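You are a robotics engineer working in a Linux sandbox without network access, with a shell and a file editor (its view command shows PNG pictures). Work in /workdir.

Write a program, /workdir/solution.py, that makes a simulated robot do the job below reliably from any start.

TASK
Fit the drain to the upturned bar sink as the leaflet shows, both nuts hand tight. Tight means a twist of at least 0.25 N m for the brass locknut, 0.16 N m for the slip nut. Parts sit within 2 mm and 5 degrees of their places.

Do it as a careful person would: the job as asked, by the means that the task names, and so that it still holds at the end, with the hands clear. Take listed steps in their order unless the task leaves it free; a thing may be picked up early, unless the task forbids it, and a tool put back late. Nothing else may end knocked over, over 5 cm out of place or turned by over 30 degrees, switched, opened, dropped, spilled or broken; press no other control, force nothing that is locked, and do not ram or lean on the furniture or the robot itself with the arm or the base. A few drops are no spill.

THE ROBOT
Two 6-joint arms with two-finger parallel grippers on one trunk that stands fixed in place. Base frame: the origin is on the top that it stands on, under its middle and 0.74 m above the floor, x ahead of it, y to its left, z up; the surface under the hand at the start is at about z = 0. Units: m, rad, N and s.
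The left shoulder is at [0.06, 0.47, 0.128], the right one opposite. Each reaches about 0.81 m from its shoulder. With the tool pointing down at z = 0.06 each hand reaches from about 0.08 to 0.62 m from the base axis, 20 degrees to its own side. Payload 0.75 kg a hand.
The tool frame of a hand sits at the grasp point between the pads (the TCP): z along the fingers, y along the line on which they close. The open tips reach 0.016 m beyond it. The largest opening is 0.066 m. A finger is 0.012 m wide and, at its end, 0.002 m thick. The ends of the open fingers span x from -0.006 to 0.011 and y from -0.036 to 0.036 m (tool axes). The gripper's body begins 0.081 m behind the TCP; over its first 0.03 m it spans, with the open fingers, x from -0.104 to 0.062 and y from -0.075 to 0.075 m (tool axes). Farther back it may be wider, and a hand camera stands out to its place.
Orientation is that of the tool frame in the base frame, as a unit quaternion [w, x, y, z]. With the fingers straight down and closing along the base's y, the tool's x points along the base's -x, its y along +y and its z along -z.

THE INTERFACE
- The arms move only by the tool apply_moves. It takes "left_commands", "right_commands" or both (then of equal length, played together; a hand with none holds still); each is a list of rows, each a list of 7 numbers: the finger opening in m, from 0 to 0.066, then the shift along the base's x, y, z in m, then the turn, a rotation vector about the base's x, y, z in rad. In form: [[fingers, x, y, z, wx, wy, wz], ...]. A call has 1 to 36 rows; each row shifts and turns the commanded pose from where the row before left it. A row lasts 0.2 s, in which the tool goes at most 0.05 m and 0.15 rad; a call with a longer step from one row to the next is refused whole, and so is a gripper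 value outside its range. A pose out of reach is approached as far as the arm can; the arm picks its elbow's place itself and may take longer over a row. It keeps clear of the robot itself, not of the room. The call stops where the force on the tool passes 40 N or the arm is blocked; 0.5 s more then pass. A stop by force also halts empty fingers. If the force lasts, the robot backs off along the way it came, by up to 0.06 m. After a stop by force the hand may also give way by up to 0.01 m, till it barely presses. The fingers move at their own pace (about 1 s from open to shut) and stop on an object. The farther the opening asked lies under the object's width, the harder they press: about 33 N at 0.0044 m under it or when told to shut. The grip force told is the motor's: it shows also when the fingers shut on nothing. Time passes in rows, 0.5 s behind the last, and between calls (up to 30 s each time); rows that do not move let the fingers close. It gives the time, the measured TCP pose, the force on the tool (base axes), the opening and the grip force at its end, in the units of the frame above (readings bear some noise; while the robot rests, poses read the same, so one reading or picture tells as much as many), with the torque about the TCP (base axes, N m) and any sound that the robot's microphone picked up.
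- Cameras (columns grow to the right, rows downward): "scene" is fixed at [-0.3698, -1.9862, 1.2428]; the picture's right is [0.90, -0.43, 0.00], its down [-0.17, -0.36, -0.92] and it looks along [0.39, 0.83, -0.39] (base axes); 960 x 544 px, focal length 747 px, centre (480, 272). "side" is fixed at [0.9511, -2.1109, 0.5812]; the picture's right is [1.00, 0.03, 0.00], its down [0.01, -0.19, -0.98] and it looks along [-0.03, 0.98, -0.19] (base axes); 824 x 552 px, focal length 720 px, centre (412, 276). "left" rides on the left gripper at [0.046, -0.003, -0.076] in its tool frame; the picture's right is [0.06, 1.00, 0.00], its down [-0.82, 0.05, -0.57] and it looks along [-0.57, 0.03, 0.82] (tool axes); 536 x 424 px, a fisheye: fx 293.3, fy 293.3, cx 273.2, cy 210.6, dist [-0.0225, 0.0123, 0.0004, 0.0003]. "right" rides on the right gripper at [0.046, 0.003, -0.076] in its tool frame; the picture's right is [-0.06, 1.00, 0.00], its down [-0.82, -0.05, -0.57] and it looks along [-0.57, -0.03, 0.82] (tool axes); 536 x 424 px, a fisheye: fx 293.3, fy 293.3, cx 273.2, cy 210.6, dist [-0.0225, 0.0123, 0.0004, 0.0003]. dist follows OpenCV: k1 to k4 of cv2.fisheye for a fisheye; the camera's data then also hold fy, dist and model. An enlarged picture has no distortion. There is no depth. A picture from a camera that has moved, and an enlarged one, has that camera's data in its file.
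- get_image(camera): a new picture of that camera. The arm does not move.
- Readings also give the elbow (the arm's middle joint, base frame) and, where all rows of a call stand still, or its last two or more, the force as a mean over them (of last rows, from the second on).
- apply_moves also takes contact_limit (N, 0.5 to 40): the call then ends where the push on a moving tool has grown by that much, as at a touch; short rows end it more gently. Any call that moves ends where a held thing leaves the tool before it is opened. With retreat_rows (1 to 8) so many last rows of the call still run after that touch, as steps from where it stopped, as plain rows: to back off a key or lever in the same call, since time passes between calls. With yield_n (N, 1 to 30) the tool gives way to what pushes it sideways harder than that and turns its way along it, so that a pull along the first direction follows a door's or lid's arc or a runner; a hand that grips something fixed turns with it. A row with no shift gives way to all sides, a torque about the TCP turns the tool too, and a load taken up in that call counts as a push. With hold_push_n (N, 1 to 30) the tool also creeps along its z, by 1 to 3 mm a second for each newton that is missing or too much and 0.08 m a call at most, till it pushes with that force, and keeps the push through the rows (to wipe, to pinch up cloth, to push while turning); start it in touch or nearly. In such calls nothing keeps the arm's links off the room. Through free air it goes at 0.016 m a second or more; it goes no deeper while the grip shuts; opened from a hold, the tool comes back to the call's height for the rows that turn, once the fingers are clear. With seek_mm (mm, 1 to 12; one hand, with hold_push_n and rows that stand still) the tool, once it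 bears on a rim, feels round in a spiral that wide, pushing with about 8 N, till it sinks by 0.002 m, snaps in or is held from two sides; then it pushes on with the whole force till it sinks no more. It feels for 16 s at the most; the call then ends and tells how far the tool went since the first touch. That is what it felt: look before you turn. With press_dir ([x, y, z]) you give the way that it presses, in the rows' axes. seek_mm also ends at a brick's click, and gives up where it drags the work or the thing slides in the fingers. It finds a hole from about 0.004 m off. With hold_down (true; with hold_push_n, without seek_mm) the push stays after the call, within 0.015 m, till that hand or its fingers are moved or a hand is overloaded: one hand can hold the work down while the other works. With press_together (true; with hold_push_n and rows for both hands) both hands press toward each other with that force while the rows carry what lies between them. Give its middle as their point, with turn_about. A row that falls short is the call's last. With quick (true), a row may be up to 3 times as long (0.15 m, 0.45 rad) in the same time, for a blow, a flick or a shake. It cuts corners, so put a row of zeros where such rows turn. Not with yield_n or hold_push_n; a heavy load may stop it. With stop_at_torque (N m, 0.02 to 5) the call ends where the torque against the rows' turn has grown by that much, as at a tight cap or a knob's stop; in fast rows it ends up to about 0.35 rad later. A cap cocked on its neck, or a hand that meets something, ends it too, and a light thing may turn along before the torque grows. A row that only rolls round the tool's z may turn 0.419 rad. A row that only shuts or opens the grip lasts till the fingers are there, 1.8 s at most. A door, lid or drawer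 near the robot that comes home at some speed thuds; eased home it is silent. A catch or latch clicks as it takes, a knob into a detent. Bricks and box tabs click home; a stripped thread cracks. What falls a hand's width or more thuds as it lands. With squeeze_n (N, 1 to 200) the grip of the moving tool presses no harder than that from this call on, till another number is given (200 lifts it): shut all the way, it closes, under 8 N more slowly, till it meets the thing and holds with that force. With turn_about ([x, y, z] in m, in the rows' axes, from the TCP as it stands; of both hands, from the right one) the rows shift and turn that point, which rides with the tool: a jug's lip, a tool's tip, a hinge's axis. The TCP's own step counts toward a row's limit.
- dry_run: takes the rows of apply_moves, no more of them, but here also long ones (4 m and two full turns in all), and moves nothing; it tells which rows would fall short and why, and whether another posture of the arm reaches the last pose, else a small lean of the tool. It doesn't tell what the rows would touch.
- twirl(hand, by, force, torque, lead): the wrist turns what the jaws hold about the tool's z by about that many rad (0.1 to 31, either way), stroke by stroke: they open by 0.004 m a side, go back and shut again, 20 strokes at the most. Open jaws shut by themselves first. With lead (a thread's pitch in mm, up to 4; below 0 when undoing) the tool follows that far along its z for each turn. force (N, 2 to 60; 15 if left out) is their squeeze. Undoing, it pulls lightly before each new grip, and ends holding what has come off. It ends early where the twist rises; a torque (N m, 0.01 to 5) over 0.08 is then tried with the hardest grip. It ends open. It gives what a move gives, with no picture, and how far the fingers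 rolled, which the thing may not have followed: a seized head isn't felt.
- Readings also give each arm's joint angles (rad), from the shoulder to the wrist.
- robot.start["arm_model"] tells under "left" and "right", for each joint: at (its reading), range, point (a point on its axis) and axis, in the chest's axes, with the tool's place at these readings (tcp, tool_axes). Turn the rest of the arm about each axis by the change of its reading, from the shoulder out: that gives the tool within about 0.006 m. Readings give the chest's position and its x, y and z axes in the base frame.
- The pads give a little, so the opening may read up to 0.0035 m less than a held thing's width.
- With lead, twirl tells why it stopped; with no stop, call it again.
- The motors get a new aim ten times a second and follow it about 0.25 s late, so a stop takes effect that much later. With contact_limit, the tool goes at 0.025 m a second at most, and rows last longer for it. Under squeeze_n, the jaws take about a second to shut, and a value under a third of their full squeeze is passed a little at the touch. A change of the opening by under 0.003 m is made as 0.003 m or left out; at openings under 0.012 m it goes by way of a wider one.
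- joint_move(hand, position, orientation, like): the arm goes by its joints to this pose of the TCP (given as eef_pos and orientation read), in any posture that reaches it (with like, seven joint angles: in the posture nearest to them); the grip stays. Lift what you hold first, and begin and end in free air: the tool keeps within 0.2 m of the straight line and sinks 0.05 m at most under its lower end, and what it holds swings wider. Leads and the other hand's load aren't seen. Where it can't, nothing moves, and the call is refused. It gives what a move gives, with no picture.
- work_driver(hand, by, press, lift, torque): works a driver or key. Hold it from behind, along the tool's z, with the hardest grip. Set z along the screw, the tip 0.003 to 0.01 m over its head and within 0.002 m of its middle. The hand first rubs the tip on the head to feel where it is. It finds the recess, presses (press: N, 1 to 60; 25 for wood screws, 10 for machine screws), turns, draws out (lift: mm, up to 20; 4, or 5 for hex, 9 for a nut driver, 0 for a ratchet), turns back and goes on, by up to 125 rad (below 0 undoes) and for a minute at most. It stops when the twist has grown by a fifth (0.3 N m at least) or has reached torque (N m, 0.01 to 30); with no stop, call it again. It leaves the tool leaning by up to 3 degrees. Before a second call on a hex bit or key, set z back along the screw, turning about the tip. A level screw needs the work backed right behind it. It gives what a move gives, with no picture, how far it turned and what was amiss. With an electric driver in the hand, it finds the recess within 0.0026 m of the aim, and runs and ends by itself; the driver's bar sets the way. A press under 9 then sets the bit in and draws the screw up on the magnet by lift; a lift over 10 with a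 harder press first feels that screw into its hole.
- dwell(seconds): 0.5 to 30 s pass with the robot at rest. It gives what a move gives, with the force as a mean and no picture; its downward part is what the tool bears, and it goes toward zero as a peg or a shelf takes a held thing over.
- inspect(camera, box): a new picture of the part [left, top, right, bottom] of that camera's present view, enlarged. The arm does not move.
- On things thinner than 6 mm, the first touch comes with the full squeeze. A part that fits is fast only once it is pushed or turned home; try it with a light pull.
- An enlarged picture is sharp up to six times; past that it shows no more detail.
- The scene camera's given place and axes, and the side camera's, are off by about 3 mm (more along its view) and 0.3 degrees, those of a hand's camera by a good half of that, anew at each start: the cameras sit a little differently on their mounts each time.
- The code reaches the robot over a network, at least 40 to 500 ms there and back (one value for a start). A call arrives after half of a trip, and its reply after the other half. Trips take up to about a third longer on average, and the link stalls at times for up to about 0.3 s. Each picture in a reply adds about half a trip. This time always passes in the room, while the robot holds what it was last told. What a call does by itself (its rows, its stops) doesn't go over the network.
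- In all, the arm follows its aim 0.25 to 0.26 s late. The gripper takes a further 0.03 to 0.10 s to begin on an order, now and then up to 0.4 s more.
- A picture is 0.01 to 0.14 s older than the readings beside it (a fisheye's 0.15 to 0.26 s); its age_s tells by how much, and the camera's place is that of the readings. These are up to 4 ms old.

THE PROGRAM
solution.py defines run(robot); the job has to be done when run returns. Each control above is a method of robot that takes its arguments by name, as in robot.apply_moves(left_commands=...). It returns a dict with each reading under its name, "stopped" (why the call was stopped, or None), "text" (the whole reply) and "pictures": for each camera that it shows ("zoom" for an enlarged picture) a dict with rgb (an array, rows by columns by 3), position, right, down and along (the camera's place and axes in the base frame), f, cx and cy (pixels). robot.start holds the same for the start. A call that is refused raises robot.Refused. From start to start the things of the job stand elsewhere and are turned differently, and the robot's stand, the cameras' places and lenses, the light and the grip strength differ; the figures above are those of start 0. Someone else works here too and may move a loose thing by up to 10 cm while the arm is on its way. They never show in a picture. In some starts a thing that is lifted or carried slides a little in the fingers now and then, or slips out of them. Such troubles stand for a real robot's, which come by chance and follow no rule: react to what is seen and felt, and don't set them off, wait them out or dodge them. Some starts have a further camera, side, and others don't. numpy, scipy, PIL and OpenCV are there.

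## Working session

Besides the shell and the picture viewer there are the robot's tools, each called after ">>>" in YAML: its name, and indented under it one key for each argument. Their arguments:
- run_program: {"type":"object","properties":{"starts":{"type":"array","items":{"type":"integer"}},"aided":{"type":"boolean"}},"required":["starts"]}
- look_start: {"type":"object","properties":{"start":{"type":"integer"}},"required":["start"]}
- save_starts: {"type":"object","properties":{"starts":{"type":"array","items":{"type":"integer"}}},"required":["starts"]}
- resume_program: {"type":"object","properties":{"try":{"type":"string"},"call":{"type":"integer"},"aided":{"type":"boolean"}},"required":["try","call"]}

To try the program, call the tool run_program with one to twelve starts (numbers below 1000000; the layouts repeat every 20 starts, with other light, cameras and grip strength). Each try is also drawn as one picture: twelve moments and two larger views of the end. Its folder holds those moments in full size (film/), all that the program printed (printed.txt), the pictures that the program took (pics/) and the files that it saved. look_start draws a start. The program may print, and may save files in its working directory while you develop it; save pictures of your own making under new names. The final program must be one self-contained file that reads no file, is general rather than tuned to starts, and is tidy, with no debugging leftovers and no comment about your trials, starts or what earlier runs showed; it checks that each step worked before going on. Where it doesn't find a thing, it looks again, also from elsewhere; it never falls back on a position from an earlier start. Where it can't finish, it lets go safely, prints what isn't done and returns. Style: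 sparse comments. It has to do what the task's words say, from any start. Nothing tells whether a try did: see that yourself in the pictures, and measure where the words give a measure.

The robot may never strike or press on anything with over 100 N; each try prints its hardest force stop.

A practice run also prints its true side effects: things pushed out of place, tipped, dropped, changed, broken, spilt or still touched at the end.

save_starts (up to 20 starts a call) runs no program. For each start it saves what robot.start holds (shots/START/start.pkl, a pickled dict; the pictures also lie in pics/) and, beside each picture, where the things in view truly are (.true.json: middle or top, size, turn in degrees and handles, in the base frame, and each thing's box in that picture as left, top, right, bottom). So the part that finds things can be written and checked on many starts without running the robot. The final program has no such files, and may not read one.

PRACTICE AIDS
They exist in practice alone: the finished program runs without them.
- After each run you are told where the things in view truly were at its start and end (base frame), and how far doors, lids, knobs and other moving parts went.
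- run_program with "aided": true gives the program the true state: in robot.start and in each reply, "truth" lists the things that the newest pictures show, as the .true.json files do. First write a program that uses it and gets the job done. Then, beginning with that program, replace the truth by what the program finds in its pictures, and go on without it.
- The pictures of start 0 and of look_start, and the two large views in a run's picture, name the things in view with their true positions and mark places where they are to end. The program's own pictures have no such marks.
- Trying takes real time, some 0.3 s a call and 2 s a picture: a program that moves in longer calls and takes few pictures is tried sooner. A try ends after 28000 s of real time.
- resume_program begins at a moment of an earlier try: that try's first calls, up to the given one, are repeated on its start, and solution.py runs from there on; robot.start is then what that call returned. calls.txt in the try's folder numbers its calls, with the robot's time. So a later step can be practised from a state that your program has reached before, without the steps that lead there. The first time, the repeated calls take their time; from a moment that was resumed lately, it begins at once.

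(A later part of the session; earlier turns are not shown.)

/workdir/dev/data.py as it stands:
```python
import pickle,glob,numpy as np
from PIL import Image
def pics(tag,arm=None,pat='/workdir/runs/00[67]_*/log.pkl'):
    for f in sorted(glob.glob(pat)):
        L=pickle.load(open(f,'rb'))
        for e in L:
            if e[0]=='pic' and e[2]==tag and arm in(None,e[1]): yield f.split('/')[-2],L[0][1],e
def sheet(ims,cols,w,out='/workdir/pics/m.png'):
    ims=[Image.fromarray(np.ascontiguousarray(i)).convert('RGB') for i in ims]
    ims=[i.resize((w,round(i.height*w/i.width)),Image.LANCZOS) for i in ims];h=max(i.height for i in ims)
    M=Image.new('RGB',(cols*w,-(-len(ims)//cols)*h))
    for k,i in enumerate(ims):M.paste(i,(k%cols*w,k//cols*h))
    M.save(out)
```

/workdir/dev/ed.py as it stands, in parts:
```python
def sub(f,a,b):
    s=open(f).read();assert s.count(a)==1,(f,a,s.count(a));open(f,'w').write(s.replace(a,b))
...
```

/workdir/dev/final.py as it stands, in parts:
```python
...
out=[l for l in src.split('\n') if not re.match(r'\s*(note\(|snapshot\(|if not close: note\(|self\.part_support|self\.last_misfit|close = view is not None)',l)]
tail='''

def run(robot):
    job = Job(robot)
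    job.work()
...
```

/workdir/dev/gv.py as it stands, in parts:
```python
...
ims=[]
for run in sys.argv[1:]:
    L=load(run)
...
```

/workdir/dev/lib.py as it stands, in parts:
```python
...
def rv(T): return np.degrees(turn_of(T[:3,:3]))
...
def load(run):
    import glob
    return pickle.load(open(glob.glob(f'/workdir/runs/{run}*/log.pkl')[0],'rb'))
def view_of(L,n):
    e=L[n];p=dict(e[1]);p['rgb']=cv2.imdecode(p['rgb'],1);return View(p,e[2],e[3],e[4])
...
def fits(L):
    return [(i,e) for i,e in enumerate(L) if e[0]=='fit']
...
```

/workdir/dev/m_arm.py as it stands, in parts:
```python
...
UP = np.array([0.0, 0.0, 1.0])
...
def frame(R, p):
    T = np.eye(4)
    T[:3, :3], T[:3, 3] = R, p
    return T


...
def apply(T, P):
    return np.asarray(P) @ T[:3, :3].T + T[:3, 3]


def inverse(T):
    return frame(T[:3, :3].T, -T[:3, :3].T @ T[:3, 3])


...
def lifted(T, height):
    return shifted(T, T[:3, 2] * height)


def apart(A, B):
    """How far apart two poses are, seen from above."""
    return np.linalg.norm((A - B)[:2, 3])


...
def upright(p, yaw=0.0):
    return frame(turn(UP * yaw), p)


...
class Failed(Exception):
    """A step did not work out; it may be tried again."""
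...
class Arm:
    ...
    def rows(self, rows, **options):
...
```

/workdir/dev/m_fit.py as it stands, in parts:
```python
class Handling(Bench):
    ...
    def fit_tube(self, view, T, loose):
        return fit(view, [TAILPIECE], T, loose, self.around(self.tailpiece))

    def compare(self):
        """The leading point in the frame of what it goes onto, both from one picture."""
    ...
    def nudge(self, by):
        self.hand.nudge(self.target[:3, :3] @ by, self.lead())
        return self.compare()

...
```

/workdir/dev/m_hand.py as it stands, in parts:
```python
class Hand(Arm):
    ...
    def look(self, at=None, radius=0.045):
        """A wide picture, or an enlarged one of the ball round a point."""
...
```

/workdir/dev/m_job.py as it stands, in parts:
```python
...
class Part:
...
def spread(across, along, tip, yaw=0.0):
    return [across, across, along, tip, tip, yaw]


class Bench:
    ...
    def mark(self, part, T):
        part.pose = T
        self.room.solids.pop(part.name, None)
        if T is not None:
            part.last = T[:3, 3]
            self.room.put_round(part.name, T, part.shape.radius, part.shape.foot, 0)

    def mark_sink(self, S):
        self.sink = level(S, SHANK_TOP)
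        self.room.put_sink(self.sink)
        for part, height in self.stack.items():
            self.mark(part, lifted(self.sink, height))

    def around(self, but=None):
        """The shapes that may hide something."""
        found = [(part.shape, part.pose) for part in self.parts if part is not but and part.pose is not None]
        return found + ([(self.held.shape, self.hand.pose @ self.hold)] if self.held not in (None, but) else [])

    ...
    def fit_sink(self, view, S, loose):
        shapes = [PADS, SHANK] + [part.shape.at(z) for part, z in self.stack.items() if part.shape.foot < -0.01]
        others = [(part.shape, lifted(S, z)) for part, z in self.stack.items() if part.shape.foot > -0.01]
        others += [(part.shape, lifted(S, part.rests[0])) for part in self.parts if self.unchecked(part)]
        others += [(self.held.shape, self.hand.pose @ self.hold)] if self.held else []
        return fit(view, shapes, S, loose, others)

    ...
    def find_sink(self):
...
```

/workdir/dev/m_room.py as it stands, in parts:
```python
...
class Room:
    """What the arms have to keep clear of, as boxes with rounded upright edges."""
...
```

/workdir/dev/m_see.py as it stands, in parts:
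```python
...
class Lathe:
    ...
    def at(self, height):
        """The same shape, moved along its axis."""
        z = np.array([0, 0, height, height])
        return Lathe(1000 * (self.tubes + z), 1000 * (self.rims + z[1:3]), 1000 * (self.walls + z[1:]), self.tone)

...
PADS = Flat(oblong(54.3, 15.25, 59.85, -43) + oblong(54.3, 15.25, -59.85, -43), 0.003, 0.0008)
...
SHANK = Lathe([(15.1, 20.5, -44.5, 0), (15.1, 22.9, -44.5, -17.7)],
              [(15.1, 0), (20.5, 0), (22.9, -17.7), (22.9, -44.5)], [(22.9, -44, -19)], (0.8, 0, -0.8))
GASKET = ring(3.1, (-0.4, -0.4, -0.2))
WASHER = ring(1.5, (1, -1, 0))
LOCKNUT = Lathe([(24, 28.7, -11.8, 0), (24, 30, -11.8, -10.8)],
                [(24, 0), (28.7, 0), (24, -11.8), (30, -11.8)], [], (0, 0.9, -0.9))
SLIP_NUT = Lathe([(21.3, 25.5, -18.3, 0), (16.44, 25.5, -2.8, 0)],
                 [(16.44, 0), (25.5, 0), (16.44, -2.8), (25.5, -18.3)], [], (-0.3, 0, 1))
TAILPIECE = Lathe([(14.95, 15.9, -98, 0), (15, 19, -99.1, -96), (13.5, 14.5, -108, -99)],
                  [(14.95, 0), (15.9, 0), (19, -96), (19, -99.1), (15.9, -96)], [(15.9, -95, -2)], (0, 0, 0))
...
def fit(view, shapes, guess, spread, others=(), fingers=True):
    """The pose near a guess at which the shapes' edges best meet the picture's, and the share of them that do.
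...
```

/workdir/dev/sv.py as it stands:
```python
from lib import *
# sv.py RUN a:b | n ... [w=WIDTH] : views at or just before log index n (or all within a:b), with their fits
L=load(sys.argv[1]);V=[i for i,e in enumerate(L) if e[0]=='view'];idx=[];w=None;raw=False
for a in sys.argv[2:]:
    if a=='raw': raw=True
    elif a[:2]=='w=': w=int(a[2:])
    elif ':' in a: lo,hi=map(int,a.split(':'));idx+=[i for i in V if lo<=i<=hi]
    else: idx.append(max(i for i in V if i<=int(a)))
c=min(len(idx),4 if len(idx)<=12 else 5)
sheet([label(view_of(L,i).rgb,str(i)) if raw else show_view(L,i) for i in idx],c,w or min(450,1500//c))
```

```bash
cd /workdir/dev; python3 sv.py 070_start107 880 884 890 900 910 915 920 925 1003 1011 1153 1191; python3 - <<'E'
from lib import *
L=load('070_start107')
for i,e in enumerate(L):
    if e[0]=='view' and 870<i<1200:
        t=e[5].get('tailpiece'); print(i,t['centre'],t['foot_top_z'],t['tilt'],end=' | ')
E
```

```text
873 [0.301, 0.141, 0.197] [0.143, 0.251] 0 | 877 [0.301, 0.141, 0.197] [0.143, 0.251] 0 | 880 [0.301, 0.141, 0.197] [0.143, 0.251] 0 | 883 [0.301, 0.141, 0.197] [0.143, 0.251] 0 | 888 [0.301, 0.141, 0.197] [0.143, 0.251] 0 | 893 [0.301, 0.141, 0.197] [0.143, 0.251] 0 | 898 [0.301, 0.141, 0.197] [0.143, 0.251] 0 | 903 [0.301, 0.141, 0.197] [0.143, 0.251] 0 | 908 [0.301, 0.141, 0.197] [0.143, 0.251] 0 | 913 [0.301, 0.141, 0.197] [0.143, 0.251] 0 | 918 [0.301, 0.141, 0.197] [0.143, 0.251] 0 | 923 [0.301, 0.141, 0.197] [0.143, 0.251] 0 | 928 [0.302, 0.141, 0.197] [0.143, 0.251] 0 | 932 [0.302, 0.141, 0.197] [0.143, 0.251] 0 | 937 [0.302, 0.141, 0.197] [0.143, 0.251] 0 | 942 [0.302, 0.141, 0.197] [0.143, 0.251] 0 | 947 [0.302, 0.141, 0.197] [0.143, 0.251] 1 | 952 [0.302, 0.141, 0.197] [0.143, 0.251] 0 | 956 [0.302, 0.141, 0.197] [0.143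, 0.251] 0 | 961 [0.302, 0.141, 0.197] [0.143, 0.251] 0 | 966 [0.302, 0.141, 0.197] [0.143, 0.251] 0 | 971 [0.302, 0.141, 0.197] [0.143, 0.251] 0 | 976 [0.302, 0.141, 0.197] [0.143, 0.251] 0 | 981 [0.302, 0.141, 0.197] [0.143, 0.251] 0 | 986 [0.302, 0.141, 0.197] [0.143, 0.251] 0 | 992 [0.302, 0.141, 0.197] [0.143, 0.251] 0 | 998 [0.302, 0.141, 0.197] [0.143, 0.251] 0 | 1001 [0.302, 0.141, 0.197] [0.143, 0.251] 0 | 1004 [0.302, 0.141, 0.197] [0.143, 0.251] 0 | 1009 [0.302, 0.141, 0.197] [0.143, 0.251] 0 | 1014 [0.302, 0.141, 0.197] [0.143, 0.251] 0 | 1019 [0.302, 0.141, 0.197] [0.143, 0.251] 0 | 1024 [0.302, 0.141, 0.197] [0.143, 0.251] 0 | 1029 [0.302, 0.141, 0.197] [0.143, 0.251] 0 | 1034 [0.302, 0.141, 0.197] [0.143, 0.251] 0 | 1039 [0.302, 0.141, 0.197] [0.143, 0.251] 0 | 1044 [0.302, 0.141, 0.197] [0.143, 0.251] 0 | 1049 [0.302, 0.141, 0.197] [0.143, 0.251] 0 | 1054 [0.302, 0.142, 0.197] [0.143, 0.252] 1 | 1059 [0.302, 0.142, 0.197] [0.143, 0.252] 1 | 1064 [0.302, 0.142, 0.197] [0.143, 0.252] 1 | 1069 [0.303, 0.142, 0.198] [0.143, 0.253] 2 | 1074 [0.303, 0.143, 0.198] [0.143, 0.253] 3 | 1079 [0.304, 0.143, 0.198] [0.143, 0.253] 3 | 1084 [0.304, 0.144, 0.198] [0.142, 0.254] 4 | 1089 [0.305, 0.144, 0.199] [0.142, 0.255] 5 | 1108 [0.302, 0.141, 0.197] [0.143, 0.251] 0 | 1111 [0.302, 0.141, 0.197] [0.143, 0.251] 0 | 1114 [0.302, 0.141, 0.197] [0.143, 0.251] 0 | 1120 [0.302, 0.141, 0.197] [0.143, 0.251] 0 | 1123 [0.302, 0.141, 0.197] [0.143, 0.251] 0 | 1127 [0.302, 0.141, 0.197] [0.143, 0.251] 0 | 1131 [0.302, 0.141, 0.197] [0.143, 0.251] 0 | 1138 [0.302, 0.141, 0.197] [0.143, 0.251] 0 | 1144 [0.302, 0.141, 0.197] [0.143, 0.251] 0 | 1148 [0.302, 0.141, 0.197] [0.143, 0.251] 0 | 1151 [0.302, 0.141, 0.197] [0.143, 0.251] 0 | 1154 [0.302, 0.141, 0.197] [0.143, 0.251] 0 | 1159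 [0.302, 0.141, 0.197] [0.143, 0.251] 0 | 1164 [0.302, 0.141, 0.197] [0.143, 0.251] 0 | 1169 [0.302, 0.141, 0.197] [0.143, 0.251] 0 | 1174 [0.302, 0.141, 0.197] [0.143, 0.251] 0 | 1179 [0.302, 0.141, 0.197] [0.143, 0.251] 0 | 1184 [0.302, 0.141, 0.197] [0.143, 0.251] 0 | 1189 [0.302, 0.141, 0.197] [0.143, 0.251] 0 | 1194 [0.302, 0.141, 0.197] [0.143, 0.251] 0 | 1199 [0.302, 0.141, 0.197] [0.143, 0.251] 0 | 
```

View /workdir/pics/m.png

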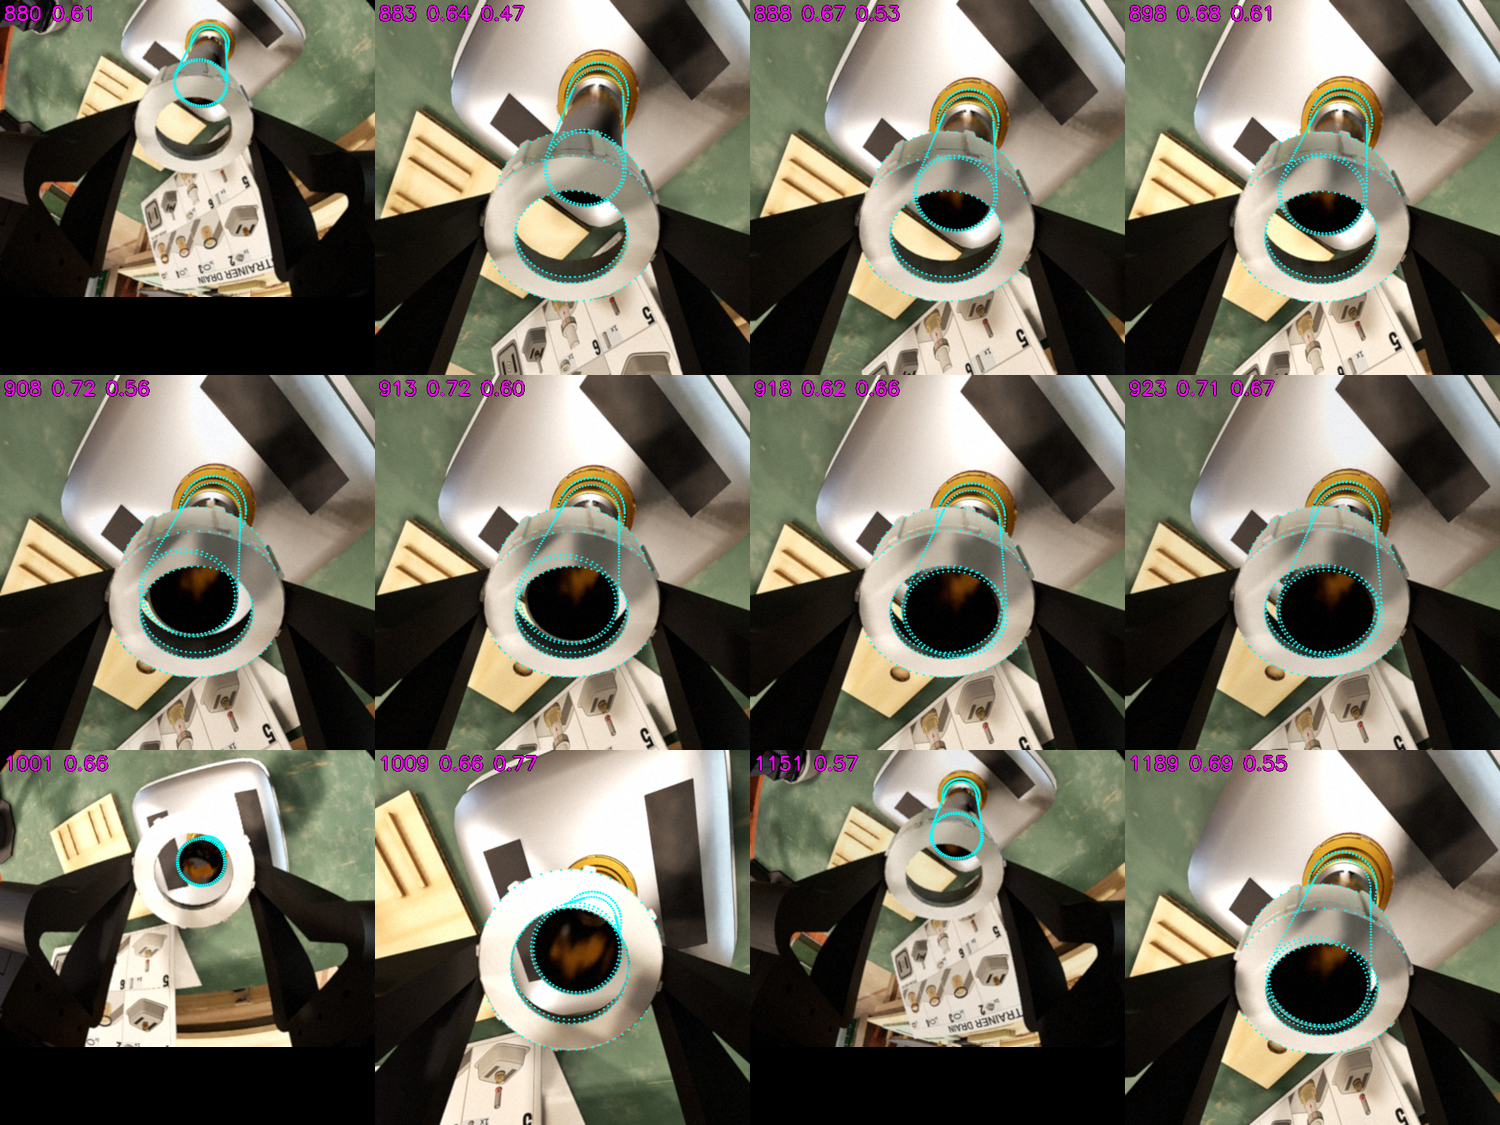

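```bash
cd /workdir/dev; cat lib.py; sed -n 165,280p m_fit.py; nproc; ls ../runs | grep -E "^06[5-8]" | tr '\n' ' '
```

```text
import os,sys,time
for _m in ('m_arm','m_see','m_find','m_hand','m_room','m_job','m_fit','m_top'):
    _f=f'/workdir/dev/{_m}.py'
    if os.path.exists(_f): exec(compile(open(_f).read(),_f,'exec'))
from data import *
np.set_printoptions(precision=2,suppress=True,linewidth=200)
def mount_of(S,h):
    w,x,y,z=S[h+'_orientation'];p=S['pictures'][h]
    return inverse(frame(Rotation.from_quat([x,y,z,w]).as_matrix(),S[h+'_eef_pos']))@frame(turn(turn_of(np.array([p['right'],p['down'],p['along']]).T)),p['position'])
def draw(view,items,scale=1,fingers=True):
    im=cv2.resize(view.rgb,None,fx=scale,fy=scale,interpolation=cv2.INTER_CUBIC)
    for shapes,T in items:
        r=edge_profiles(view,shapes,T,(),3,fingers)
        if r is None: continue
        for u in r[2][1]: cv2.circle(im,(int((u[0]*scale-.5)*16),int((u[1]*scale-.5)*16)),14,(0,255,255),-1,cv2.LINE_AA,4)
    return im
def views(tag,arm=None):
    for name,S,e in pics(tag,arm):
        _,h,_,full,zoom,pose,width,truth=e
        M=mount_of(S,h);tool=camera_of(full)@inverse(M)
        v=View(full,tool,M,width)
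        T,s=fit(v,[finger_edges(width)],v.tool,[.002]*3+[0]*3,fingers=False)
        M=inverse(T)@v.pose
        yield name,View(full,tool,M,width),(View(zoom,tool,M,width) if zoom else None),truth
def rv(T): return np.degrees(turn_of(T[:3,:3]))
import pickle
def load(run):
    import glob
    return pickle.load(open(glob.glob(f'/workdir/runs/{run}*/log.pkl')[0],'rb'))
def view_of(L,n):
    e=L[n];p=dict(e[1]);p['rgb']=cv2.imdecode(p['rgb'],1);return View(p,e[2],e[3],e[4])
def shape_of(kind,d):
    x=object.__new__(globals()[kind]);x.__dict__.update(d);return x
def fits(L):
    return [(i,e) for i,e in enumerate(L) if e[0]=='fit']
def label(im,t):
    im=np.ascontiguousarray(im);cv2.putText(im,t,(5,28),0,.9,(0,0,0),4);cv2.putText(im,t,(5,28),0,.9,(255,0,255),2);return im
def show_view(L,n,scale=1):
    v=view_of(L,n);best={}
    for i,e in fits(L):
        if e[7]==n:
            k=str(e[1][-1][1].get('radius'))+str(e[1][-1][1].get('foot'))
            if k not in best or e[6]>best[k][6]: best[k]=e
    return label(draw(v,[([shape_of(*x) for x in e[1]],e[5]) for e in best.values()],scale),f'{n} '+' '.join(f'{e[6]:.2f}' for e in best.values()))

    def set_down(self, spot):
        yaw = self.stance(self.hand, spot, self.hold, 0.03, self.held)[1]
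        self.travel(grip(raised(spot, 0.03), self.hold, yaw))
        with suppress(Failed):
            self.see_held()
        self.hand.line(grip(raised(spot, 0.012), self.hold, yaw), step=0.005)
        self.descend(grip(spot, self.hold, yaw), UP, 6.0)
        self.let_go()

    def lead(self):
        """The point that goes first, in the tool's frame."""
        return apply(self.hold, self.held.lead) if self.held else 0.016 * UP

    def fit_tube(self, view, T, loose):
        return fit(view, [TAILPIECE], T, loose, self.around(self.tailpiece))

    def compare(self):
        """The leading point in the frame of what it goes onto, both from one picture."""
        hand = self.hand
        if self.held is self.slip_nut:
            view = hand.look(apply(hand.pose @ self.hold, -0.02 * UP), 0.05)
            self.see_held(view, [(TAILPIECE, self.target)])
            self.target, support = self.fit_tube(view, self.target, spread(0.002, 0.002, 0.015))
            if apart(self.target, self.tailpiece.pose) > 0.009:
                raise Failed("the tailpiece gives way")
        else:
            view = hand.look(apply(self.target, -0.01 * UP), 0.06 if self.held else 0.075)
            if self.held:
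                self.see_held(view, [(SHANK, self.target)])
            self.target, support = self.fit_sink(view, self.target, spread(0.002, 0.0012, 0.01, 0.012))
        E = inverse(self.target) @ hand.pose
        note("  rel", apply(E, self.lead()) * 1e3, np.degrees((E @ self.hold if self.held else E)[:2, 2]), self.part_support if self.held else '', support, "H", self.lead() * 1e3, "S", self.target[:3, 3] * 1e3, deg(self.target[:3, :3])[:2], "F", hand.force)
        if support < 0.3:
            raise Failed("the drain is not to be seen")
        return apply(E, self.lead())

    def nudge(self, by):
        self.hand.nudge(self.target[:3, :3] @ by, self.lead())
        return self.compare()

    def lower(self, aim, tolerance, play=0.0025):
        """Guides the leading point down to a place in the target's frame; it sinks only while it is near that line."""
        at, stuck = self.compare(), 0
        for _ in range(20):
            off = aim - at
            aside = np.hypot(*off[:2])
            if aside < tolerance and -0.0012 < off[2] < 0.004:
                return at
            if aside > 0.015 or stuck == 3:
                break
            if off[2] < 0.004:
                off[2] = np.clip(0.8 * off[2], -0.006, 0) if aside < play else 0
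            last, at = at, self.nudge(off * min(1, 0.007 / np.linalg.norm(off)))
            if off[2] < -0.0025:
                stuck = stuck + 1 if at[2] > last[2] - 0.0007 else 0
        raise Failed(f"the {self.hand.name} hand does not get down to its place")

    def skew(self):
        return angle((self.hand.pose @ self.hold)[:3, 2], self.target[:3, 2])

    def insert(self, lead_in, depth):
        """Into a close fit: the part is tipped, its low edge goes in first, and that draws the rest to the middle."""
        for _ in range(5):
            at = self.lower(0.0022 * lead_in + 0.003 * UP, 0.0008, 0.002)
            at = self.nudge(-0.0008 * lead_in - 0.0015 * UP - at)
            for _ in range(8):
                if at[2] < 0.001 - depth or self.skew() > 0.22:
                    break
                down = min(0.003 if at[2] > -0.004 else 0.005, depth + at[2])
                last, at = at, self.nudge(np.r_[-0.5 * at[:2], -down])
                if at[2] > last[2] - 0.0005:
                    break
            note("  IN?", self.skew(), at * 1e3)
            if at[2] + 0.0165 * self.skew() < -0.0018:
                return
            self.nudge(0.0022 * lead_in + 0.007 * UP - at)
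            if self.skew() > 0.18:
                break
        raise Failed(f"the {self.held.name} does not go in")

    def fitting_stance(self, part):
        return self.stance(self.hand, self.goal(part), self.hold, 0.04)

    def put(self, part):
        hand, goal, yaw = self.hand, self.goal(part), self.fitting_stance(part)[1]
        side = turn(UP * yaw)[:, 1]
        tipped = turn(np.cross(UP, side) * part.tip)

        def over(target, height):
            R = tipped @ target[:3, :3]
            return grip(frame(R, apply(target, UP * height) - R @ part.lead), self.hold, yaw)

        self.travel(over(lifted(goal, part.lead[2]), 0.04))
        self.see_held()
        if part is self.slip_nut:
            self.target = self.fit_tube(hand.look(), self.tailpiece.pose, spread(0.004, 0.003, 0.03))[0]
            self.mark(self.tailpiece, self.target)
        else:
            self.target = self.find_sink()
        self.compare()
        hand.line(over(self.target, 0.028 if part is self.slip_nut else 0.02), step=0.004)
        snapshot(self, part.name[:4] + "_over")
        side = side @ self.target[:3, :3]
        if part is self.gasket:
            tips = apply(inverse(self.hold), grid((-2.3, 8.3), [0], [16]))[:, 2].min()
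            self.lower(0.0005 * side + UP * max(0.002, 0.004 + part.shape.foot - tips), 0.0007)
        elif part is self.tailpiece:
            self.insert(-side, 0.007)
        elif part is self.slip_nut:
            self.insert(side, 0.014)
        else:
            self.lower(-0.013 * UP, 0.0007)
        snapshot(self, part.name[:4] + "_down")
        self.let_go()
        self.mark(part, None)
2
065_start6 066_start23 067_start13 068_start14 068_start21 068_start22 068_start23 068_start24 068_start28 068_start29 068_start30 068_start34 068_start38 068_start39 068_start43 
```

```bash
cd /workdir/dev; cat > tb.py <<'E'
from lib import *
def seq(run):
    L=load(run);out=[]
    for i,e in fits(L):
        if len(e[1])==1 and abs(e[1][0][1].get('foot',0)+.108)<1e-6 and any(abs(o[0]['foot']+.0183)<1e-6 and o[1][2,3]>.2 for o in e[4]) and e[3][0] in(.002,.004) and e[3][3] in (.015,.03) and e[2][2,3]>.2 and e[3][2]<=.003 and (e[3][0]==.004 or e[3][3]==.015):
            out.append((i,e))
    return L,out
for run in sys.argv[1:]:
    L,F=seq(run);print(run)
    S=None;rows=[]
    for i,e in F:
        v=view_of(L,e[7]);wide=v.dist is not None
        held=[(SLIP_NUT,o[1]) for o in e[4] if abs(o[0]['foot']+.0183)<1e-6]
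        shapes=[PADS,SHANK,LOCKNUT.at(-.025)]
        if wide: S=lifted(e[2],-.1);off=np.zeros(3)
        if S is None: continue
        S,s=fit(v,shapes,S,spread(.005,.004,.03,.04) if wide else spread(.002,.0015,.012,.015),held+[(TAILPIECE,lifted(S,.1))])
        guess=S@upright(off+.1*UP)
        T,t=fit(v,[TAILPIECE],guess,spread(.003 if wide else .002,.0005,.005),held+[(LOCKNUT,lifted(S,-.025))])
        E=inverse(S)@T;off=E[:3,3]*[1,1,0]
        O=inverse(S)@e[5]
        lead=lambda T:apply(inverse(T)@held[0][1],-.0028*UP)*1e3
        print(i,'W' if wide else ' ',f'{s:.2f}',S[:3,3]*1e3,rv(S)[:2],f'| new {t:.2f}',E[:3,3]*1e3,lead(T),f'| old {e[6]:.2f}',O[:3,3]*1e3,np.degrees(O[:2,2]),lead(e[5]),L[e[7]][5]['tailpiece']['tilt'])
E
sed -i 's/^for run in sys.argv/np.set_printoptions(precision=1,floatmode="fixed",sign=" ")\nfor run in sys.argv/' tb.py; python3 tb.py 070_start107 | cut -c1-200
```

```text
070_start107
881 W 0.69 [ 303.4  137.5  149.5] [ 0.1 -0.1] | new 0.48 [ -0.1   0.5 100.0] [ 1.6 -1.9 43.7] | old 0.61 [ -1.6   1.1 103.3] [ 1.8 -3.5] [  1.9   0.2  40.6] 0
885   0.75 [ 303.8  137.8  150.9] [ 0.1  0.1] | new 0.59 [-0.2  0.4 99.4] [ 1.2 -1.9 42.9] | old 0.47 [ -1.0   2.1 103.2] [ 2.2 -3.0] [ 0.3 -1.4 39.3] 0
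890   0.75 [ 304.1  138.0  150.7] [-0.0  0.3] | new 0.58 [-0.9  0.2 99.4] [-0.6  2.2 34.6] | old 0.53 [ -1.2   2.0 103.8] [ 2.3 -2.8] [-1.7  1.9 30.1] 0
895   0.76 [ 304.1  137.8  150.9] [ 0.1  0.2] | new 0.63 [-0.6  0.5 99.3] [  3.1   0.8  34.2] | old 0.50 [ -1.8   2.1 103.4] [ 1.6 -2.9] [  3.2   0.9  30.3] 0
900   0.74 [ 303.9  137.9  150.6] [ 0.1  0.3] | new 0.67 [-0.7  0.3 99.4] [  1.1   1.8  29.1] | old 0.61 [ -2.8   2.2 104.9] [ 1.2 -2.9] [  2.4   1.2  23.6] 0
905   0.75 [ 304.1  137.7  150.9] [ 0.0  0.3] | new 0.70 [-0.8  0.2 99.4] [-0.1  2.1 21.3] | old 0.63 [ -3.1   2.5 105.2] [ 1.1 -2.8] [  1.7   0.6  15.6] 0
910   0.78 [ 303.9  137.6  150.7] [-0.1  0.3] | new 0.68 [-0.8 -0.1 99.2] [  0.3   4.3  15.2] | old 0.56 [ -3.8   2.4 106.2] [ 0.6 -3.1] [ 3.1  2.2  8.1] 0
915   0.79 [ 304.0  137.8  150.8] [-0.1  0.3] | new 0.67 [-0.8 -0.2 99.4] [-1.0  3.1 11.0] | old 0.60 [ -3.8   2.2 106.7] [ 0.8 -2.9] [ 1.8  0.9  3.8] 0
920   0.80 [ 304.0  137.7  150.6] [-0.2  0.3] | new 0.74 [-1.0 -0.3 99.9] [-3.2  2.4  4.4] | old 0.66 [ -1.6   2.3 104.3] [ 2.3 -2.7] [-2.6 -0.2 -0.2] 0
925   0.77 [ 304.0  137.6  150.7] [-0.1  0.3] | new 0.76 [-0.7  0.1 99.9] [-3.3  2.2  4.0] | old 0.67 [ -1.3   2.6 104.3] [ 2.5 -2.5] [-2.7 -0.3 -0.4] 0
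930   0.79 [ 304.3  137.9  150.7] [-0.2  0.4] | new 0.64 [-0.7 -0.5 99.4] [ 1.6  4.6  9.7] | old 0.62 [ -3.2   1.6 105.3] [ 1.0 -3.4] [ 3.9  2.7  3.8] 0
934   0.78 [ 304.3  137.9  150.7] [-0.2  0.5] | new 0.62 [-0.8 -0.5 99.3] [ 1.5  4.6  9.8] | old 0.64 [ -3.7   1.9 106.2] [ 0.7 -3.3] [ 4.3  2.3  3.0] 0
939   0.79 [ 304.2  137.7  150.7] [-0.2  0.4] | new 0.68 [-0.7 -0.4 99.4] [-1.3  2.9 10.6] | old 0.60 [ -3.9   2.0 106.8] [ 0.9 -3.0] [ 1.8  0.6  3.2] 0
944   0.79 [ 303.9  138.0  150.7] [-0.2  0.4] | new 0.76 [-0.5 -0.4 99.9] [-3.7  1.9  4.1] | old 0.71 [ -1.2   2.3 104.6] [ 2.5 -2.7] [-3.0 -0.9 -0.6] 0
949   0.79 [ 304.2  137.9  150.6] [-0.2  0.4] | new 0.74 [   0.3    0.1  100.1] [-3.8  1.7  3.3] | old 0.68 [ -0.3   2.5 104.3] [ 3.1 -2.4] [-3.1 -0.7 -1.0] 1
954   0.80 [ 304.4  137.9  150.7] [-0.2  0.4] | new 0.66 [-0.8 -0.4 99.5] [ 2.9  5.8  9.7] | old 0.57 [ -2.6   1.2 103.9] [ 1.4 -3.4] [ 4.4  4.5  5.2] 0
958   0.77 [ 304.5  138.0  150.6] [-0.2  0.4] | new 0.66 [-0.9 -0.5 99.5] [ 3.0  5.8  9.8] | old 0.58 [ -3.0   1.5 104.5] [ 1.0 -3.5] [ 4.9  4.1  4.7] 0
963   0.75 [ 304.3  137.8  150.6] [-0.1  0.4] | new 0.70 [-0.8 -0.4 99.5] [ 0.3  2.6  9.1] | old 0.63 [ -3.4   1.8 105.4] [ 0.9 -3.3] [ 2.7  0.6  3.2] 0
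968   0.77 [ 304.1  137.8  150.7] [-0.1  0.5] | new 0.68 [-0.8 -0.3 99.4] [-1.0  3.3  9.0] | old 0.61 [ -3.9   2.2 106.6] [ 0.8 -3.0] [ 2.1  0.9  1.8] 0
973   0.77 [ 303.9  137.6  150.5] [-0.1  0.5] | new 0.68 [-0.7 -0.2 99.6] [-3.9  1.8  7.6] | old 0.63 [ -1.4   2.8 104.8] [ 2.4 -2.4] [-3.3 -1.1  2.3] 0
978   0.77 [ 304.1  137.7  150.5] [-0.1  0.4] | new 0.76 [-0.3 -0.3 99.9] [-2.9  2.8  3.2] | old 0.62 [ -0.8   1.8 103.6] [ 2.7 -3.0] [-2.3  0.7 -0.6] 0
983   0.78 [ 304.2  137.8  150.6] [-0.1  0.4] | new 0.79 [-0.1 -0.3 99.9] [-2.9  2.6  2.6] | old 0.65 [ -0.7   1.9 103.7] [ 2.7 -3.0] [-2.3  0.4 -1.3] 0
989   0.78 [ 304.7  138.2  150.1] [-0.1  0.4] | new 0.75 [-0.9 -0.6 99.8] [-2.1  4.2 -0.1] | old 0.64 [-1.0 -0.4 99.1] [ 2.3 -4.1] [-2.0  4.0  0.2] 0
994   0.75 [ 304.0  137.8  150.9] [ 0.0  0.5] | new 0.72 [-0.9  0.0 99.4] [ 1.4  1.9  6.3] | old 0.57 [ -2.0   1.0 102.4] [ 1.2 -3.6] [ 2.5  1.1  3.3] 0
1002 W 0.82 [ 304.9  135.2  150.0] [ 2.1  0.4] | new 0.45 [-0.7  6.4 99.7] [-5.1  3.4 42.5] | old 0.66 [-0.5  5.6 95.4] [-5.3  4.5] [-0.9  0.5 47.2] 0
1006   0.76 [ 304.5  136.0  149.8] [ 1.5  0.3] | new 0.62 [-0.4  4.4 98.9] [-4.8  2.9 42.6] | old 0.49 [-0.1  4.1 96.3] [-5.9  3.8] [-0.4  0.2 45.7] 0
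1011   0.83 [ 304.6  137.4  150.2] [ 0.4  0.4] | new 0.81 [-0.5  1.4 99.5] [-1.3  1.3 19.5] | old 0.77 [-0.8  1.6 98.8] [-5.7  2.6] [  1.0   0.2  20.2] 0
1016   0.86 [ 304.9  137.6  150.2] [ 0.1  0.4] | new 0.75 [-0.6  0.6 99.4] [-1.5  1.9 13.6] | old 0.67 [-1.4  1.0 99.6] [-5.8  2.2] [  0.6   1.0  13.4] 0
1021   0.88 [ 304.6  138.2  150.0] [-0.3  0.5] | new 0.83 [-0.8 -0.6 99.7] [-1.5  3.6  7.4] | old 0.76 [-0.5 -0.8 98.2] [-4.7  0.2] [-1.0  3.7  9.0] 0
1026   0.88 [ 304.7  138.2  150.0] [-0.4  0.6] | new 0.82 [-0.9 -0.8 99.7] [-1.5  3.5  7.5] | old 0.77 [-0.7 -1.0 98.5] [-3.8 -0.1] [-1.2  3.7  8.9] 0
1031   0.85 [ 304.8  137.6  150.1] [ 0.0  0.5] | new 0.60 [-1.0  0.5 99.8] [ 1.4  1.7  7.2] | old 0.61 [-1.0  0.4 99.1] [-3.4  0.5] [ 1.9  1.7  7.8] 0
1036   0.84 [ 304.7  137.4  150.2] [ 0.1  0.4] | new 0.64 [-0.9  0.9 99.9] [ 1.1 -0.0  4.9] | old 0.65 [-1.2  0.9 99.6] [-3.3  0.4] [ 1.6 -0.1  5.2] 0
1041   0.87 [ 304.8  138.0  150.0] [-0.1  0.4] | new 0.71 [-0.5 -0.1 99.6] [-0.5  3.5  5.4] | old 0.71 [-0.2 -0.2 98.6] [-2.6 -0.0] [-0.5  3.6  6.4] 0
1046   0.88 [ 304.7  137.8  150.1] [-0.1  0.6] | new 0.66 [-1.1  0.1 99.9] [ 1.0  2.9  2.6] | old 0.66 [-0.7  0.0 98.3] [-2.9  0.1] [ 0.7  3.0  4.2] 0
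1051   0.89 [ 305.0  137.6  149.9] [ 0.0  0.6] | new 0.66 [-0.5  0.8 99.7] [ 0.0  1.4 -0.1] | old 0.70 [-0.3  0.7 98.9] [-2.3  0.1] [-0.1  1.5  0.7] 0
1056   0.87 [ 305.1  137.8  150.2] [-0.1  0.6] | new 0.65 [  0.1   1.0  99.9] [ 0.0  1.4 -0.3] | old 0.69 [  0.3   1.0  99.2] [-1.9  0.2] [-0.2  1.4  0.4] 1
1061   0.88 [ 305.0  137.8  150.3] [-0.0  0.6] | new 0.65 [  0.2   1.5  99.8] [ 0.0  1.4 -0.3] | old 0.70 [  0.3   1.5  99.2] [-1.5  0.5] [-0.1  1.4  0.4] 1
1066   0.89 [ 305.1  137.9  150.3] [-0.1  0.6] | new 0.64 [  0.3   1.5  99.9] [ 0.0  1.3 -0.2] | old 0.67 [  0.4   1.5  99.4] [-1.3  0.5] [-0.1  1.4  0.3] 1
1071   0.88 [ 305.8  138.2  150.3] [-0.1  0.4] | new 0.63 [  1.3   2.2  99.9] [-0.1  1.3  0.1] | old 0.67 [  1.3   2.2  99.5] [-0.9  0.8] [-0.1  1.3  0.5] 2
1076   0.88 [ 305.2  137.7  150.2] [ 0.0  0.6] | new 0.61 [   2.4    3.6  100.0] [-0.1  1.4  0.5] | old 0.67 [  2.5   3.6  99.6] [-0.5  1.4] [-0.2  1.3  1.0] 3
1081   0.88 [ 305.4  138.0  150.3] [ 0.1  0.6] | new 0.62 [   2.9    4.2  100.2] [ 0.0  1.3  0.6] | old 0.66 [  3.1   4.2  99.8] [ 0.1  1.6] [-0.2  1.3  1.0] 3
1086   0.88 [ 305.3  138.0  150.2] [ 0.1  0.6] | new 0.51 [   3.8    5.3  100.3] [ 0.1  1.1  0.6] | old 0.54 [   3.8    5.4  100.2] [ 0.5  2.0] [ 0.0  0.9  0.8] 4
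1091   0.84 [ 305.1  137.9  150.3] [ 0.1  0.6] | new 0.55 [   4.9    6.8  100.9] [ 0.6  1.0 -0.0] | old 0.59 [   4.2    7.9  103.4] [ 0.5  1.7] [ 1.2 -0.1 -2.5] 5
1152 W 0.67 [ 303.9  137.8  149.7] [-0.3  0.2] | new 0.49 [ -1.0   0.0 100.3] [-2.9 -1.9 43.1] | old 0.57 [ -1.3  -0.1 101.4] [ 1.9 -2.0] [-3.7 -0.4 41.9] 0
1156   0.75 [ 304.0  137.8  150.8] [-0.1  0.3] | new 0.61 [-0.4 -0.0 99.4] [-3.5 -1.4 42.9] | old 0.51 [-0.0 -0.5 99.0] [ 2.6 -2.0] [-6.1  0.7 43.0] 0
1161   0.74 [ 304.1  137.4  150.9] [ 0.2  0.2] | new 0.66 [-0.4  0.4 99.3] [  2.3   0.4  31.9] | old 0.57 [-0.1 -0.2 99.0] [ 2.4 -2.0] [  0.3   2.2  32.2] 0
1166   0.75 [ 304.2  137.6  150.9] [ 0.3  0.2] | new 0.63 [-0.5  0.5 99.3] [  3.8   0.7  25.4] | old 0.58 [-0.1 -0.1 99.0] [ 2.5 -2.1] [  2.1   2.4  25.7] 0
1171   0.76 [ 304.1  137.4  150.9] [ 0.2  0.3] | new 0.66 [-0.4  0.4 99.3] [ 3.8 -0.1 17.5] | old 0.60 [ 0.3 -0.6 98.2] [ 2.6 -2.3] [  2.1   1.8  18.6] 0
1176   0.74 [ 304.1  137.6  150.5] [ 0.1  0.4] | new 0.62 [-0.8  0.3 99.3] [ 2.1 -0.8 10.2] | old 0.56 [ 0.1 -1.0 98.1] [ 2.6 -2.4] [  0.6   1.0  11.5] 0
1181   0.75 [ 304.2  137.4  150.8] [ 0.1  0.4] | new 0.65 [-0.5  0.1 99.6] [ 3.3  1.1  6.0] | old 0.55 [-0.2 -0.5 99.2] [ 2.4 -2.3] [ 2.6  1.9  6.5] 0
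1186   0.73 [ 304.2  137.8  150.7] [ 0.0  0.5] | new 0.70 [-0.8 -0.3 99.7] [ 3.0  0.9  4.3] | old 0.58 [-0.4 -0.8 99.4] [ 2.3 -2.4] [ 2.4  1.6  4.6] 0
1191   0.77 [ 304.1  137.6  150.7] [ 0.2  0.4] | new 0.61 [-0.5  0.2 99.4] [ 1.9  0.1  0.3] | old 0.55 [ 0.0 -0.1 99.5] [ 2.5 -2.0] [ 1.4  0.4  0.3] 0
1196   0.74 [ 304.2  137.7  150.6] [ 0.0  0.5] | new 0.66 [-0.9 -0.1 99.4] [ 2.3  1.0 -0.3] | old 0.58 [ -1.4   0.4 101.0] [ 1.6 -2.0] [ 2.8  0.4 -1.8] 0
1201   0.74 [ 304.4  137.5  150.7] [ 0.0  0.5] | new 0.66 [-0.8 -0.1 99.7] [ 1.6  2.0  6.5] | old 0.57 [ -2.0   1.1 102.8] [ 1.4 -3.7] [ 2.7  1.0  3.4] 0
1206   0.75 [ 303.9  137.6  150.6] [ 0.1  0.4] | new 0.65 [-0.3  0.1 99.5] [ 0.5  1.3  6.8] | old 0.60 [ -1.4   1.2 102.6] [ 1.7 -3.7] [ 1.5  0.4  3.8] 0
1211   0.76 [ 304.2  137.7  150.7] [ 0.0  0.5] | new 0.71 [-0.8 -0.2 99.7] [ 1.0  2.8  4.3] | old 0.63 [ -2.2   1.3 103.2] [ 1.2 -3.7] [ 2.4  1.3  0.8] 0
1216   0.77 [ 304.1  137.9  150.1] [ 0.1  0.5] | new 0.62 [-1.9  0.2 99.7] [-0.4  0.9  1.5] | old 0.62 [ -3.2   1.5 102.9] [ 0.7 -3.5] [ 1.0 -0.4 -1.6] 1
1222   0.77 [ 304.2  137.5  150.5] [ 0.1  0.3] | new 0.64 [-2.3  0.8 99.8] [-0.5  1.1 -0.9] | old 0.64 [ -4.0   2.4 103.4] [-0.1 -3.2] [ 1.2 -0.8 -4.4] 1
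1228   0.76 [ 304.2  137.4  150.4] [-0.0  0.4] | new 0.66 [ -2.5   0.8 100.0] [-0.4  0.4 -5.4] | old 0.57 [ -3.5   1.7 102.3] [ 0.5 -3.3] [ 0.7 -0.9 -7.6] 1
1234   0.76 [ 304.1  137.7  150.6] [-0.2  0.3] | new 0.60 [ -3.5   2.3 100.7] [ -0.2  -0.1 -10.6] | old 0.56 [ -4.5   3.1 102.6] [-0.2 -2.6] [  0.8  -1.5 -12.6] 2
1240   0.75 [ 304.0  137.9  150.7] [-0.1  0.2] | new 0.53 [ -3.5   2.4 100.8] [ -0.2  -0.6 -12.6] | old 0.55 [ -3.7   3.5 102.7] [ 0.4 -2.3] [  0.2  -2.4 -14.4] 2
```

```bash
cd /workdir/dev; mkdir -p bak5; cp m_*.py bak5/; cat ed.py; python3 - <<'E'
from ed import *
sub('m_fit.py','''    def fit_tube(self, view, T, loose):
        return fit(view, [TAILPIECE], T, loose, self.around(self.tailpiece))
''','''    def fit_tube(self, view):
        """The tailpiece's mouth, held to the height and the slant that the sink shows."""
        height, below = self.stack[self.tailpiece], [PADS, SHANK, LOCKNUT.at(self.stack[self.locknut])]
        S = fit(view, below, lifted(self.target, -height), spread(0.003, 0.0015, 0.012, 0.015),
                self.around(self.locknut))[0]
        guess = S @ upright([*(inverse(S) @ self.target)[:2, 3], height])
        T, support = fit(view, [TAILPIECE], guess, spread(0.002, 0.0005, 0.005), self.around(self.tailpiece))
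        if np.hypot(*(inverse(S) @ T)[:2, 3]) > 0.008:
            raise Failed("the tailpiece gives way")
        return frame(S[:3, :3], T[:3, 3]), support
''')
sub('m_fit.py','''            self.target, support = self.fit_tube(view, self.target, spread(0.002, 0.002, 0.015))
            if apart(self.target, self.tailpiece.pose) > 0.009:
                raise Failed("the tailpiece gives way")
''','''            self.target, support = self.fit_tube(view)
''')
sub('m_fit.py','''        if part is self.slip_nut:
            self.target = self.fit_tube(hand.look(), self.tailpiece.pose, spread(0.004, 0.003, 0.03))[0]
            self.mark(self.tailpiece, self.target)
        else:
            self.target = self.find_sink()
''','''        self.target = lifted(self.find_sink(), self.stack.get(self.tailpiece, 0))
''')
sub('m_fit.py','''        at, stuck = self.compare(), 0
''','''        at, stuck, dragged = self.compare(), 0, 0
''')
sub('m_fit.py','''            if off[2] < 0.004:
                off[2] = np.clip(0.8 * off[2], -0.006, 0) if aside < play else 0
            last, at = at, self.nudge(off * min(1, 0.007 / np.linalg.norm(off)))
''','''            if dragged >= 2:
                off[2] = 0.005
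            elif off[2] < 0.004:
                off[2] = np.clip(0.8 * off[2], -0.006, 0) if aside < play else 0
            last, at = at, self.nudge(off * min(1, 0.007 / np.linalg.norm(off)))
            dragged = dragged + 1 if at[2] < aim[2] - 0.001 and np.linalg.norm(at - last) < 0.0004 else 0
''')
E
cat > tb2.py <<'E'
from lib import *
from types import SimpleNamespace as N
np.set_printoptions(precision=1,floatmode="fixed",sign=" ")
def note(*a): pass
def seq(run):
    L=load(run);out=[]
    for i,e in fits(L):
        if len(e[1])==1 and abs(e[1][0][1].get('foot',0)+.108)<1e-6 and any(abs(o[0]['foot']+.0183)<1e-6 and o[1][2,3]>.2 for o in e[4]) and e[3][0] in(.002,.004) and e[3][3] in (.015,.03) and e[2][2,3]>.2 and e[3][2]<=.003 and (e[3][0]==.004 or e[3][3]==.015):
            out.append((i,e))
    return L,out
for run in sys.argv[1:]:
    L,F=seq(run);rows=[]
    b=object.__new__(Job)
    P=lambda n,s:Part(n,s,(0,),0,0,0,0,0)
    b.gasket,b.washer,b.locknut,b.tailpiece,b.slip_nut=b.parts=[P('g',GASKET),P('w',WASHER),P('l',LOCKNUT),P('t',TAILPIECE),P('s',SLIP_NUT)]
    b.stack={b.gasket:-.0414,b.washer:-.039,b.locknut:-.0255,b.tailpiece:.1};b.room=Room();b.held=b.slip_nut;b.sink=None
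    for i,e in F:
        v=view_of(L,e[7]);wide=v.dist is not None
        H=[o[1] for o in e[4] if abs(o[0]['foot']+.0183)<1e-6][0]
        b.hand=N(pose=np.eye(4));b.hold=H
        if wide:
            if b.sink is None: b.mark_sink(lifted(e[2],-.1))
            S,s=b.fit_sink(v,b.sink,spread(.007,.006,.04,.05));b.mark_sink(S);b.target=lifted(S,.1);print(run,i,'wide',round(s,2),rv(S)[:2]);continue
        if b.sink is None: continue
        b.target,t=b.fit_tube(v)
        rows.append([t,e[6],*(b.target[:3,3]*1e3),*rv(b.target)[:2],e[5][2,3]*1e3,*rv(e[5])[:2]])
    r=np.array(rows);print(f'   n {len(r)} support new {r[:,0].mean():.2f}/{r[:,0].min():.2f} old {r[:,1].mean():.2f}/{r[:,1].min():.2f} new z {r[:,4].min():.1f}..{r[:,4].max():.1f} tilt {np.abs(r[:,5:7]).max():.1f} old z {r[:,7].min():.1f}..{r[:,7].max():.1f} tilt {np.abs(r[:,8:]).max():.1f}')
E
python3 tb2.py 070_start104 070_start106 070_start107 070_start108 070_start111 $(ls ../runs | grep ^068) 2>&1 | cut -c1-200
```

```text
def sub(f,a,b):
    s=open(f).read();assert s.count(a)==1,(f,a,s.count(a));open(f,'w').write(s.replace(a,b))
def cut(f,a,b,new):
    s=open(f).read();i=s.index(a);j=s.index(b,i);open(f,'w').write(s[:i]+new+s[j:])
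070_start104 709 wide 0.69 [-0.7  0.0]
   n 14 support new 0.59/0.52 old 0.61/0.57 new z 249.4..250.9 tilt 0.9 old z 250.1..250.9 tilt 1.8
070_start106 762 wide 0.66 [-0.1 -0.1]
   n 12 support new 0.72/0.66 old 0.60/0.55 new z 249.5..251.1 tilt 0.6 old z 249.5..254.4 tilt 4.0
070_start107 881 wide 0.61 [-0.1 -0.0]
070_start107 1002 wide 0.61 [-0.2  0.3]
Traceback (most recent call last):
  File "/workdir/dev/tb2.py", line 25, in <module>
    b.target,t=b.fit_tube(v)
               ~~~~~~~~~~^^^
  File "/workdir/dev/m_fit.py", line 187, in fit_tube
    raise Failed("the tailpiece gives way")
lib.Failed: the tailpiece gives way
```

```bash
cd /workdir/dev; python3 - <<'E'
from ed import *
sub('tb2.py',"        b.target,t=b.fit_tube(v)\n","        try: b.target,t=b.fit_tube(v)\n        except Failed: print('   gives way',i,L[e[7]][5]['tailpiece']['tilt']);continue\n")
E
python3 tb2.py 070_start107 070_start108 070_start111 $(ls ../runs | grep ^068) 2>&1 | cut -c1-200
```

```text
070_start107 881 wide 0.61 [-0.1 -0.0]
070_start107 1002 wide 0.61 [-0.2  0.3]
   gives way 1091 5
070_start107 1152 wide 0.55 [-1.1 -1.6]
   n 57 support new 0.67/0.51 old 0.62/0.47 new z 248.0..251.5 tilt 2.1 old z 246.1..257.6 tilt 5.5
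070_start108 746 wide 0.6 [-0.2  0.2]
   n 41 support new 0.58/0.50 old 0.60/0.54 new z 249.3..250.7 tilt 0.9 old z 249.2..251.0 tilt 1.4
070_start111 895 wide 0.73 [ 0.7  0.1]
   n 11 support new 0.80/0.75 old 0.80/0.74 new z 250.4..251.7 tilt 0.9 old z 249.5..251.0 tilt 1.4
068_start14 874 wide 0.7 [ 0.0  0.2]
   gives way 963 5
068_start14 971 wide 0.66 [ 0.3 -0.1]
   n 29 support new 0.67/0.36 old 0.71/0.60 new z 249.8..252.6 tilt 1.6 old z 249.8..251.5 tilt 4.7
068_start21 717 wide 0.73 [-0.5 -0.1]
   n 17 support new 0.64/0.58 old 0.64/0.59 new z 250.2..251.2 tilt 1.1 old z 249.9..250.7 tilt 0.9
068_start22 837 wide 0.78 [-0.3  0.0]
   n 20 support new 0.84/0.77 old 0.84/0.78 new z 250.4..251.3 tilt 0.4 old z 250.2..251.3 tilt 0.4
068_start23 930 wide 0.59 [-0.2  0.1]
068_start23 1014 wide 0.6 [-0.5  0.2]
   n 26 support new 0.58/0.40 old 0.58/0.50 new z 250.0..252.1 tilt 1.6 old z 249.4..257.2 tilt 3.9
068_start24 851 wide 0.7 [-0.3 -0.2]
   n 15 support new 0.58/0.53 old 0.59/0.53 new z 249.8..251.5 tilt 1.3 old z 249.6..250.9 tilt 1.0
068_start28 708 wide 0.62 [-0.4  0.4]
   n 10 support new 0.64/0.45 old 0.70/0.58 new z 249.2..252.1 tilt 1.6 old z 249.0..250.6 tilt 1.4
068_start29 742 wide 0.69 [-0.0  0.3]
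   n 12 support new 0.75/0.69 old 0.76/0.70 new z 250.6..251.2 tilt 0.9 old z 250.7..251.2 tilt 0.2
068_start30 813 wide 0.63 [ 0.5 -0.2]
   n 14 support new 0.75/0.57 old 0.77/0.74 new z 246.4..251.0 tilt 0.9 old z 249.7..250.8 tilt 0.8
068_start34 940 wide 0.69 [ 0.2  0.2]
   n 12 support new 0.54/0.46 old 0.65/0.62 new z 250.2..252.0 tilt 1.6 old z 250.1..251.0 tilt 0.8
068_start38 794 wide 0.56 [-0.1 -0.1]
   n 16 support new 0.66/0.55 old 0.60/0.51 new z 250.1..251.4 tilt 0.6 old z 252.5..256.1 tilt 3.8
068_start39 1044 wide 0.73 [ 0.3  0.1]
   n 11 support new 0.73/0.49 old 0.75/0.67 new z 250.9..252.0 tilt 1.7 old z 249.3..251.1 tilt 0.9
068_start43 729 wide 0.72 [-0.0  0.1]
   n 12 support new 0.78/0.73 old 0.79/0.75 new z 250.3..251.1 tilt 0.8 old z 249.0..250.9 tilt 0.3
```

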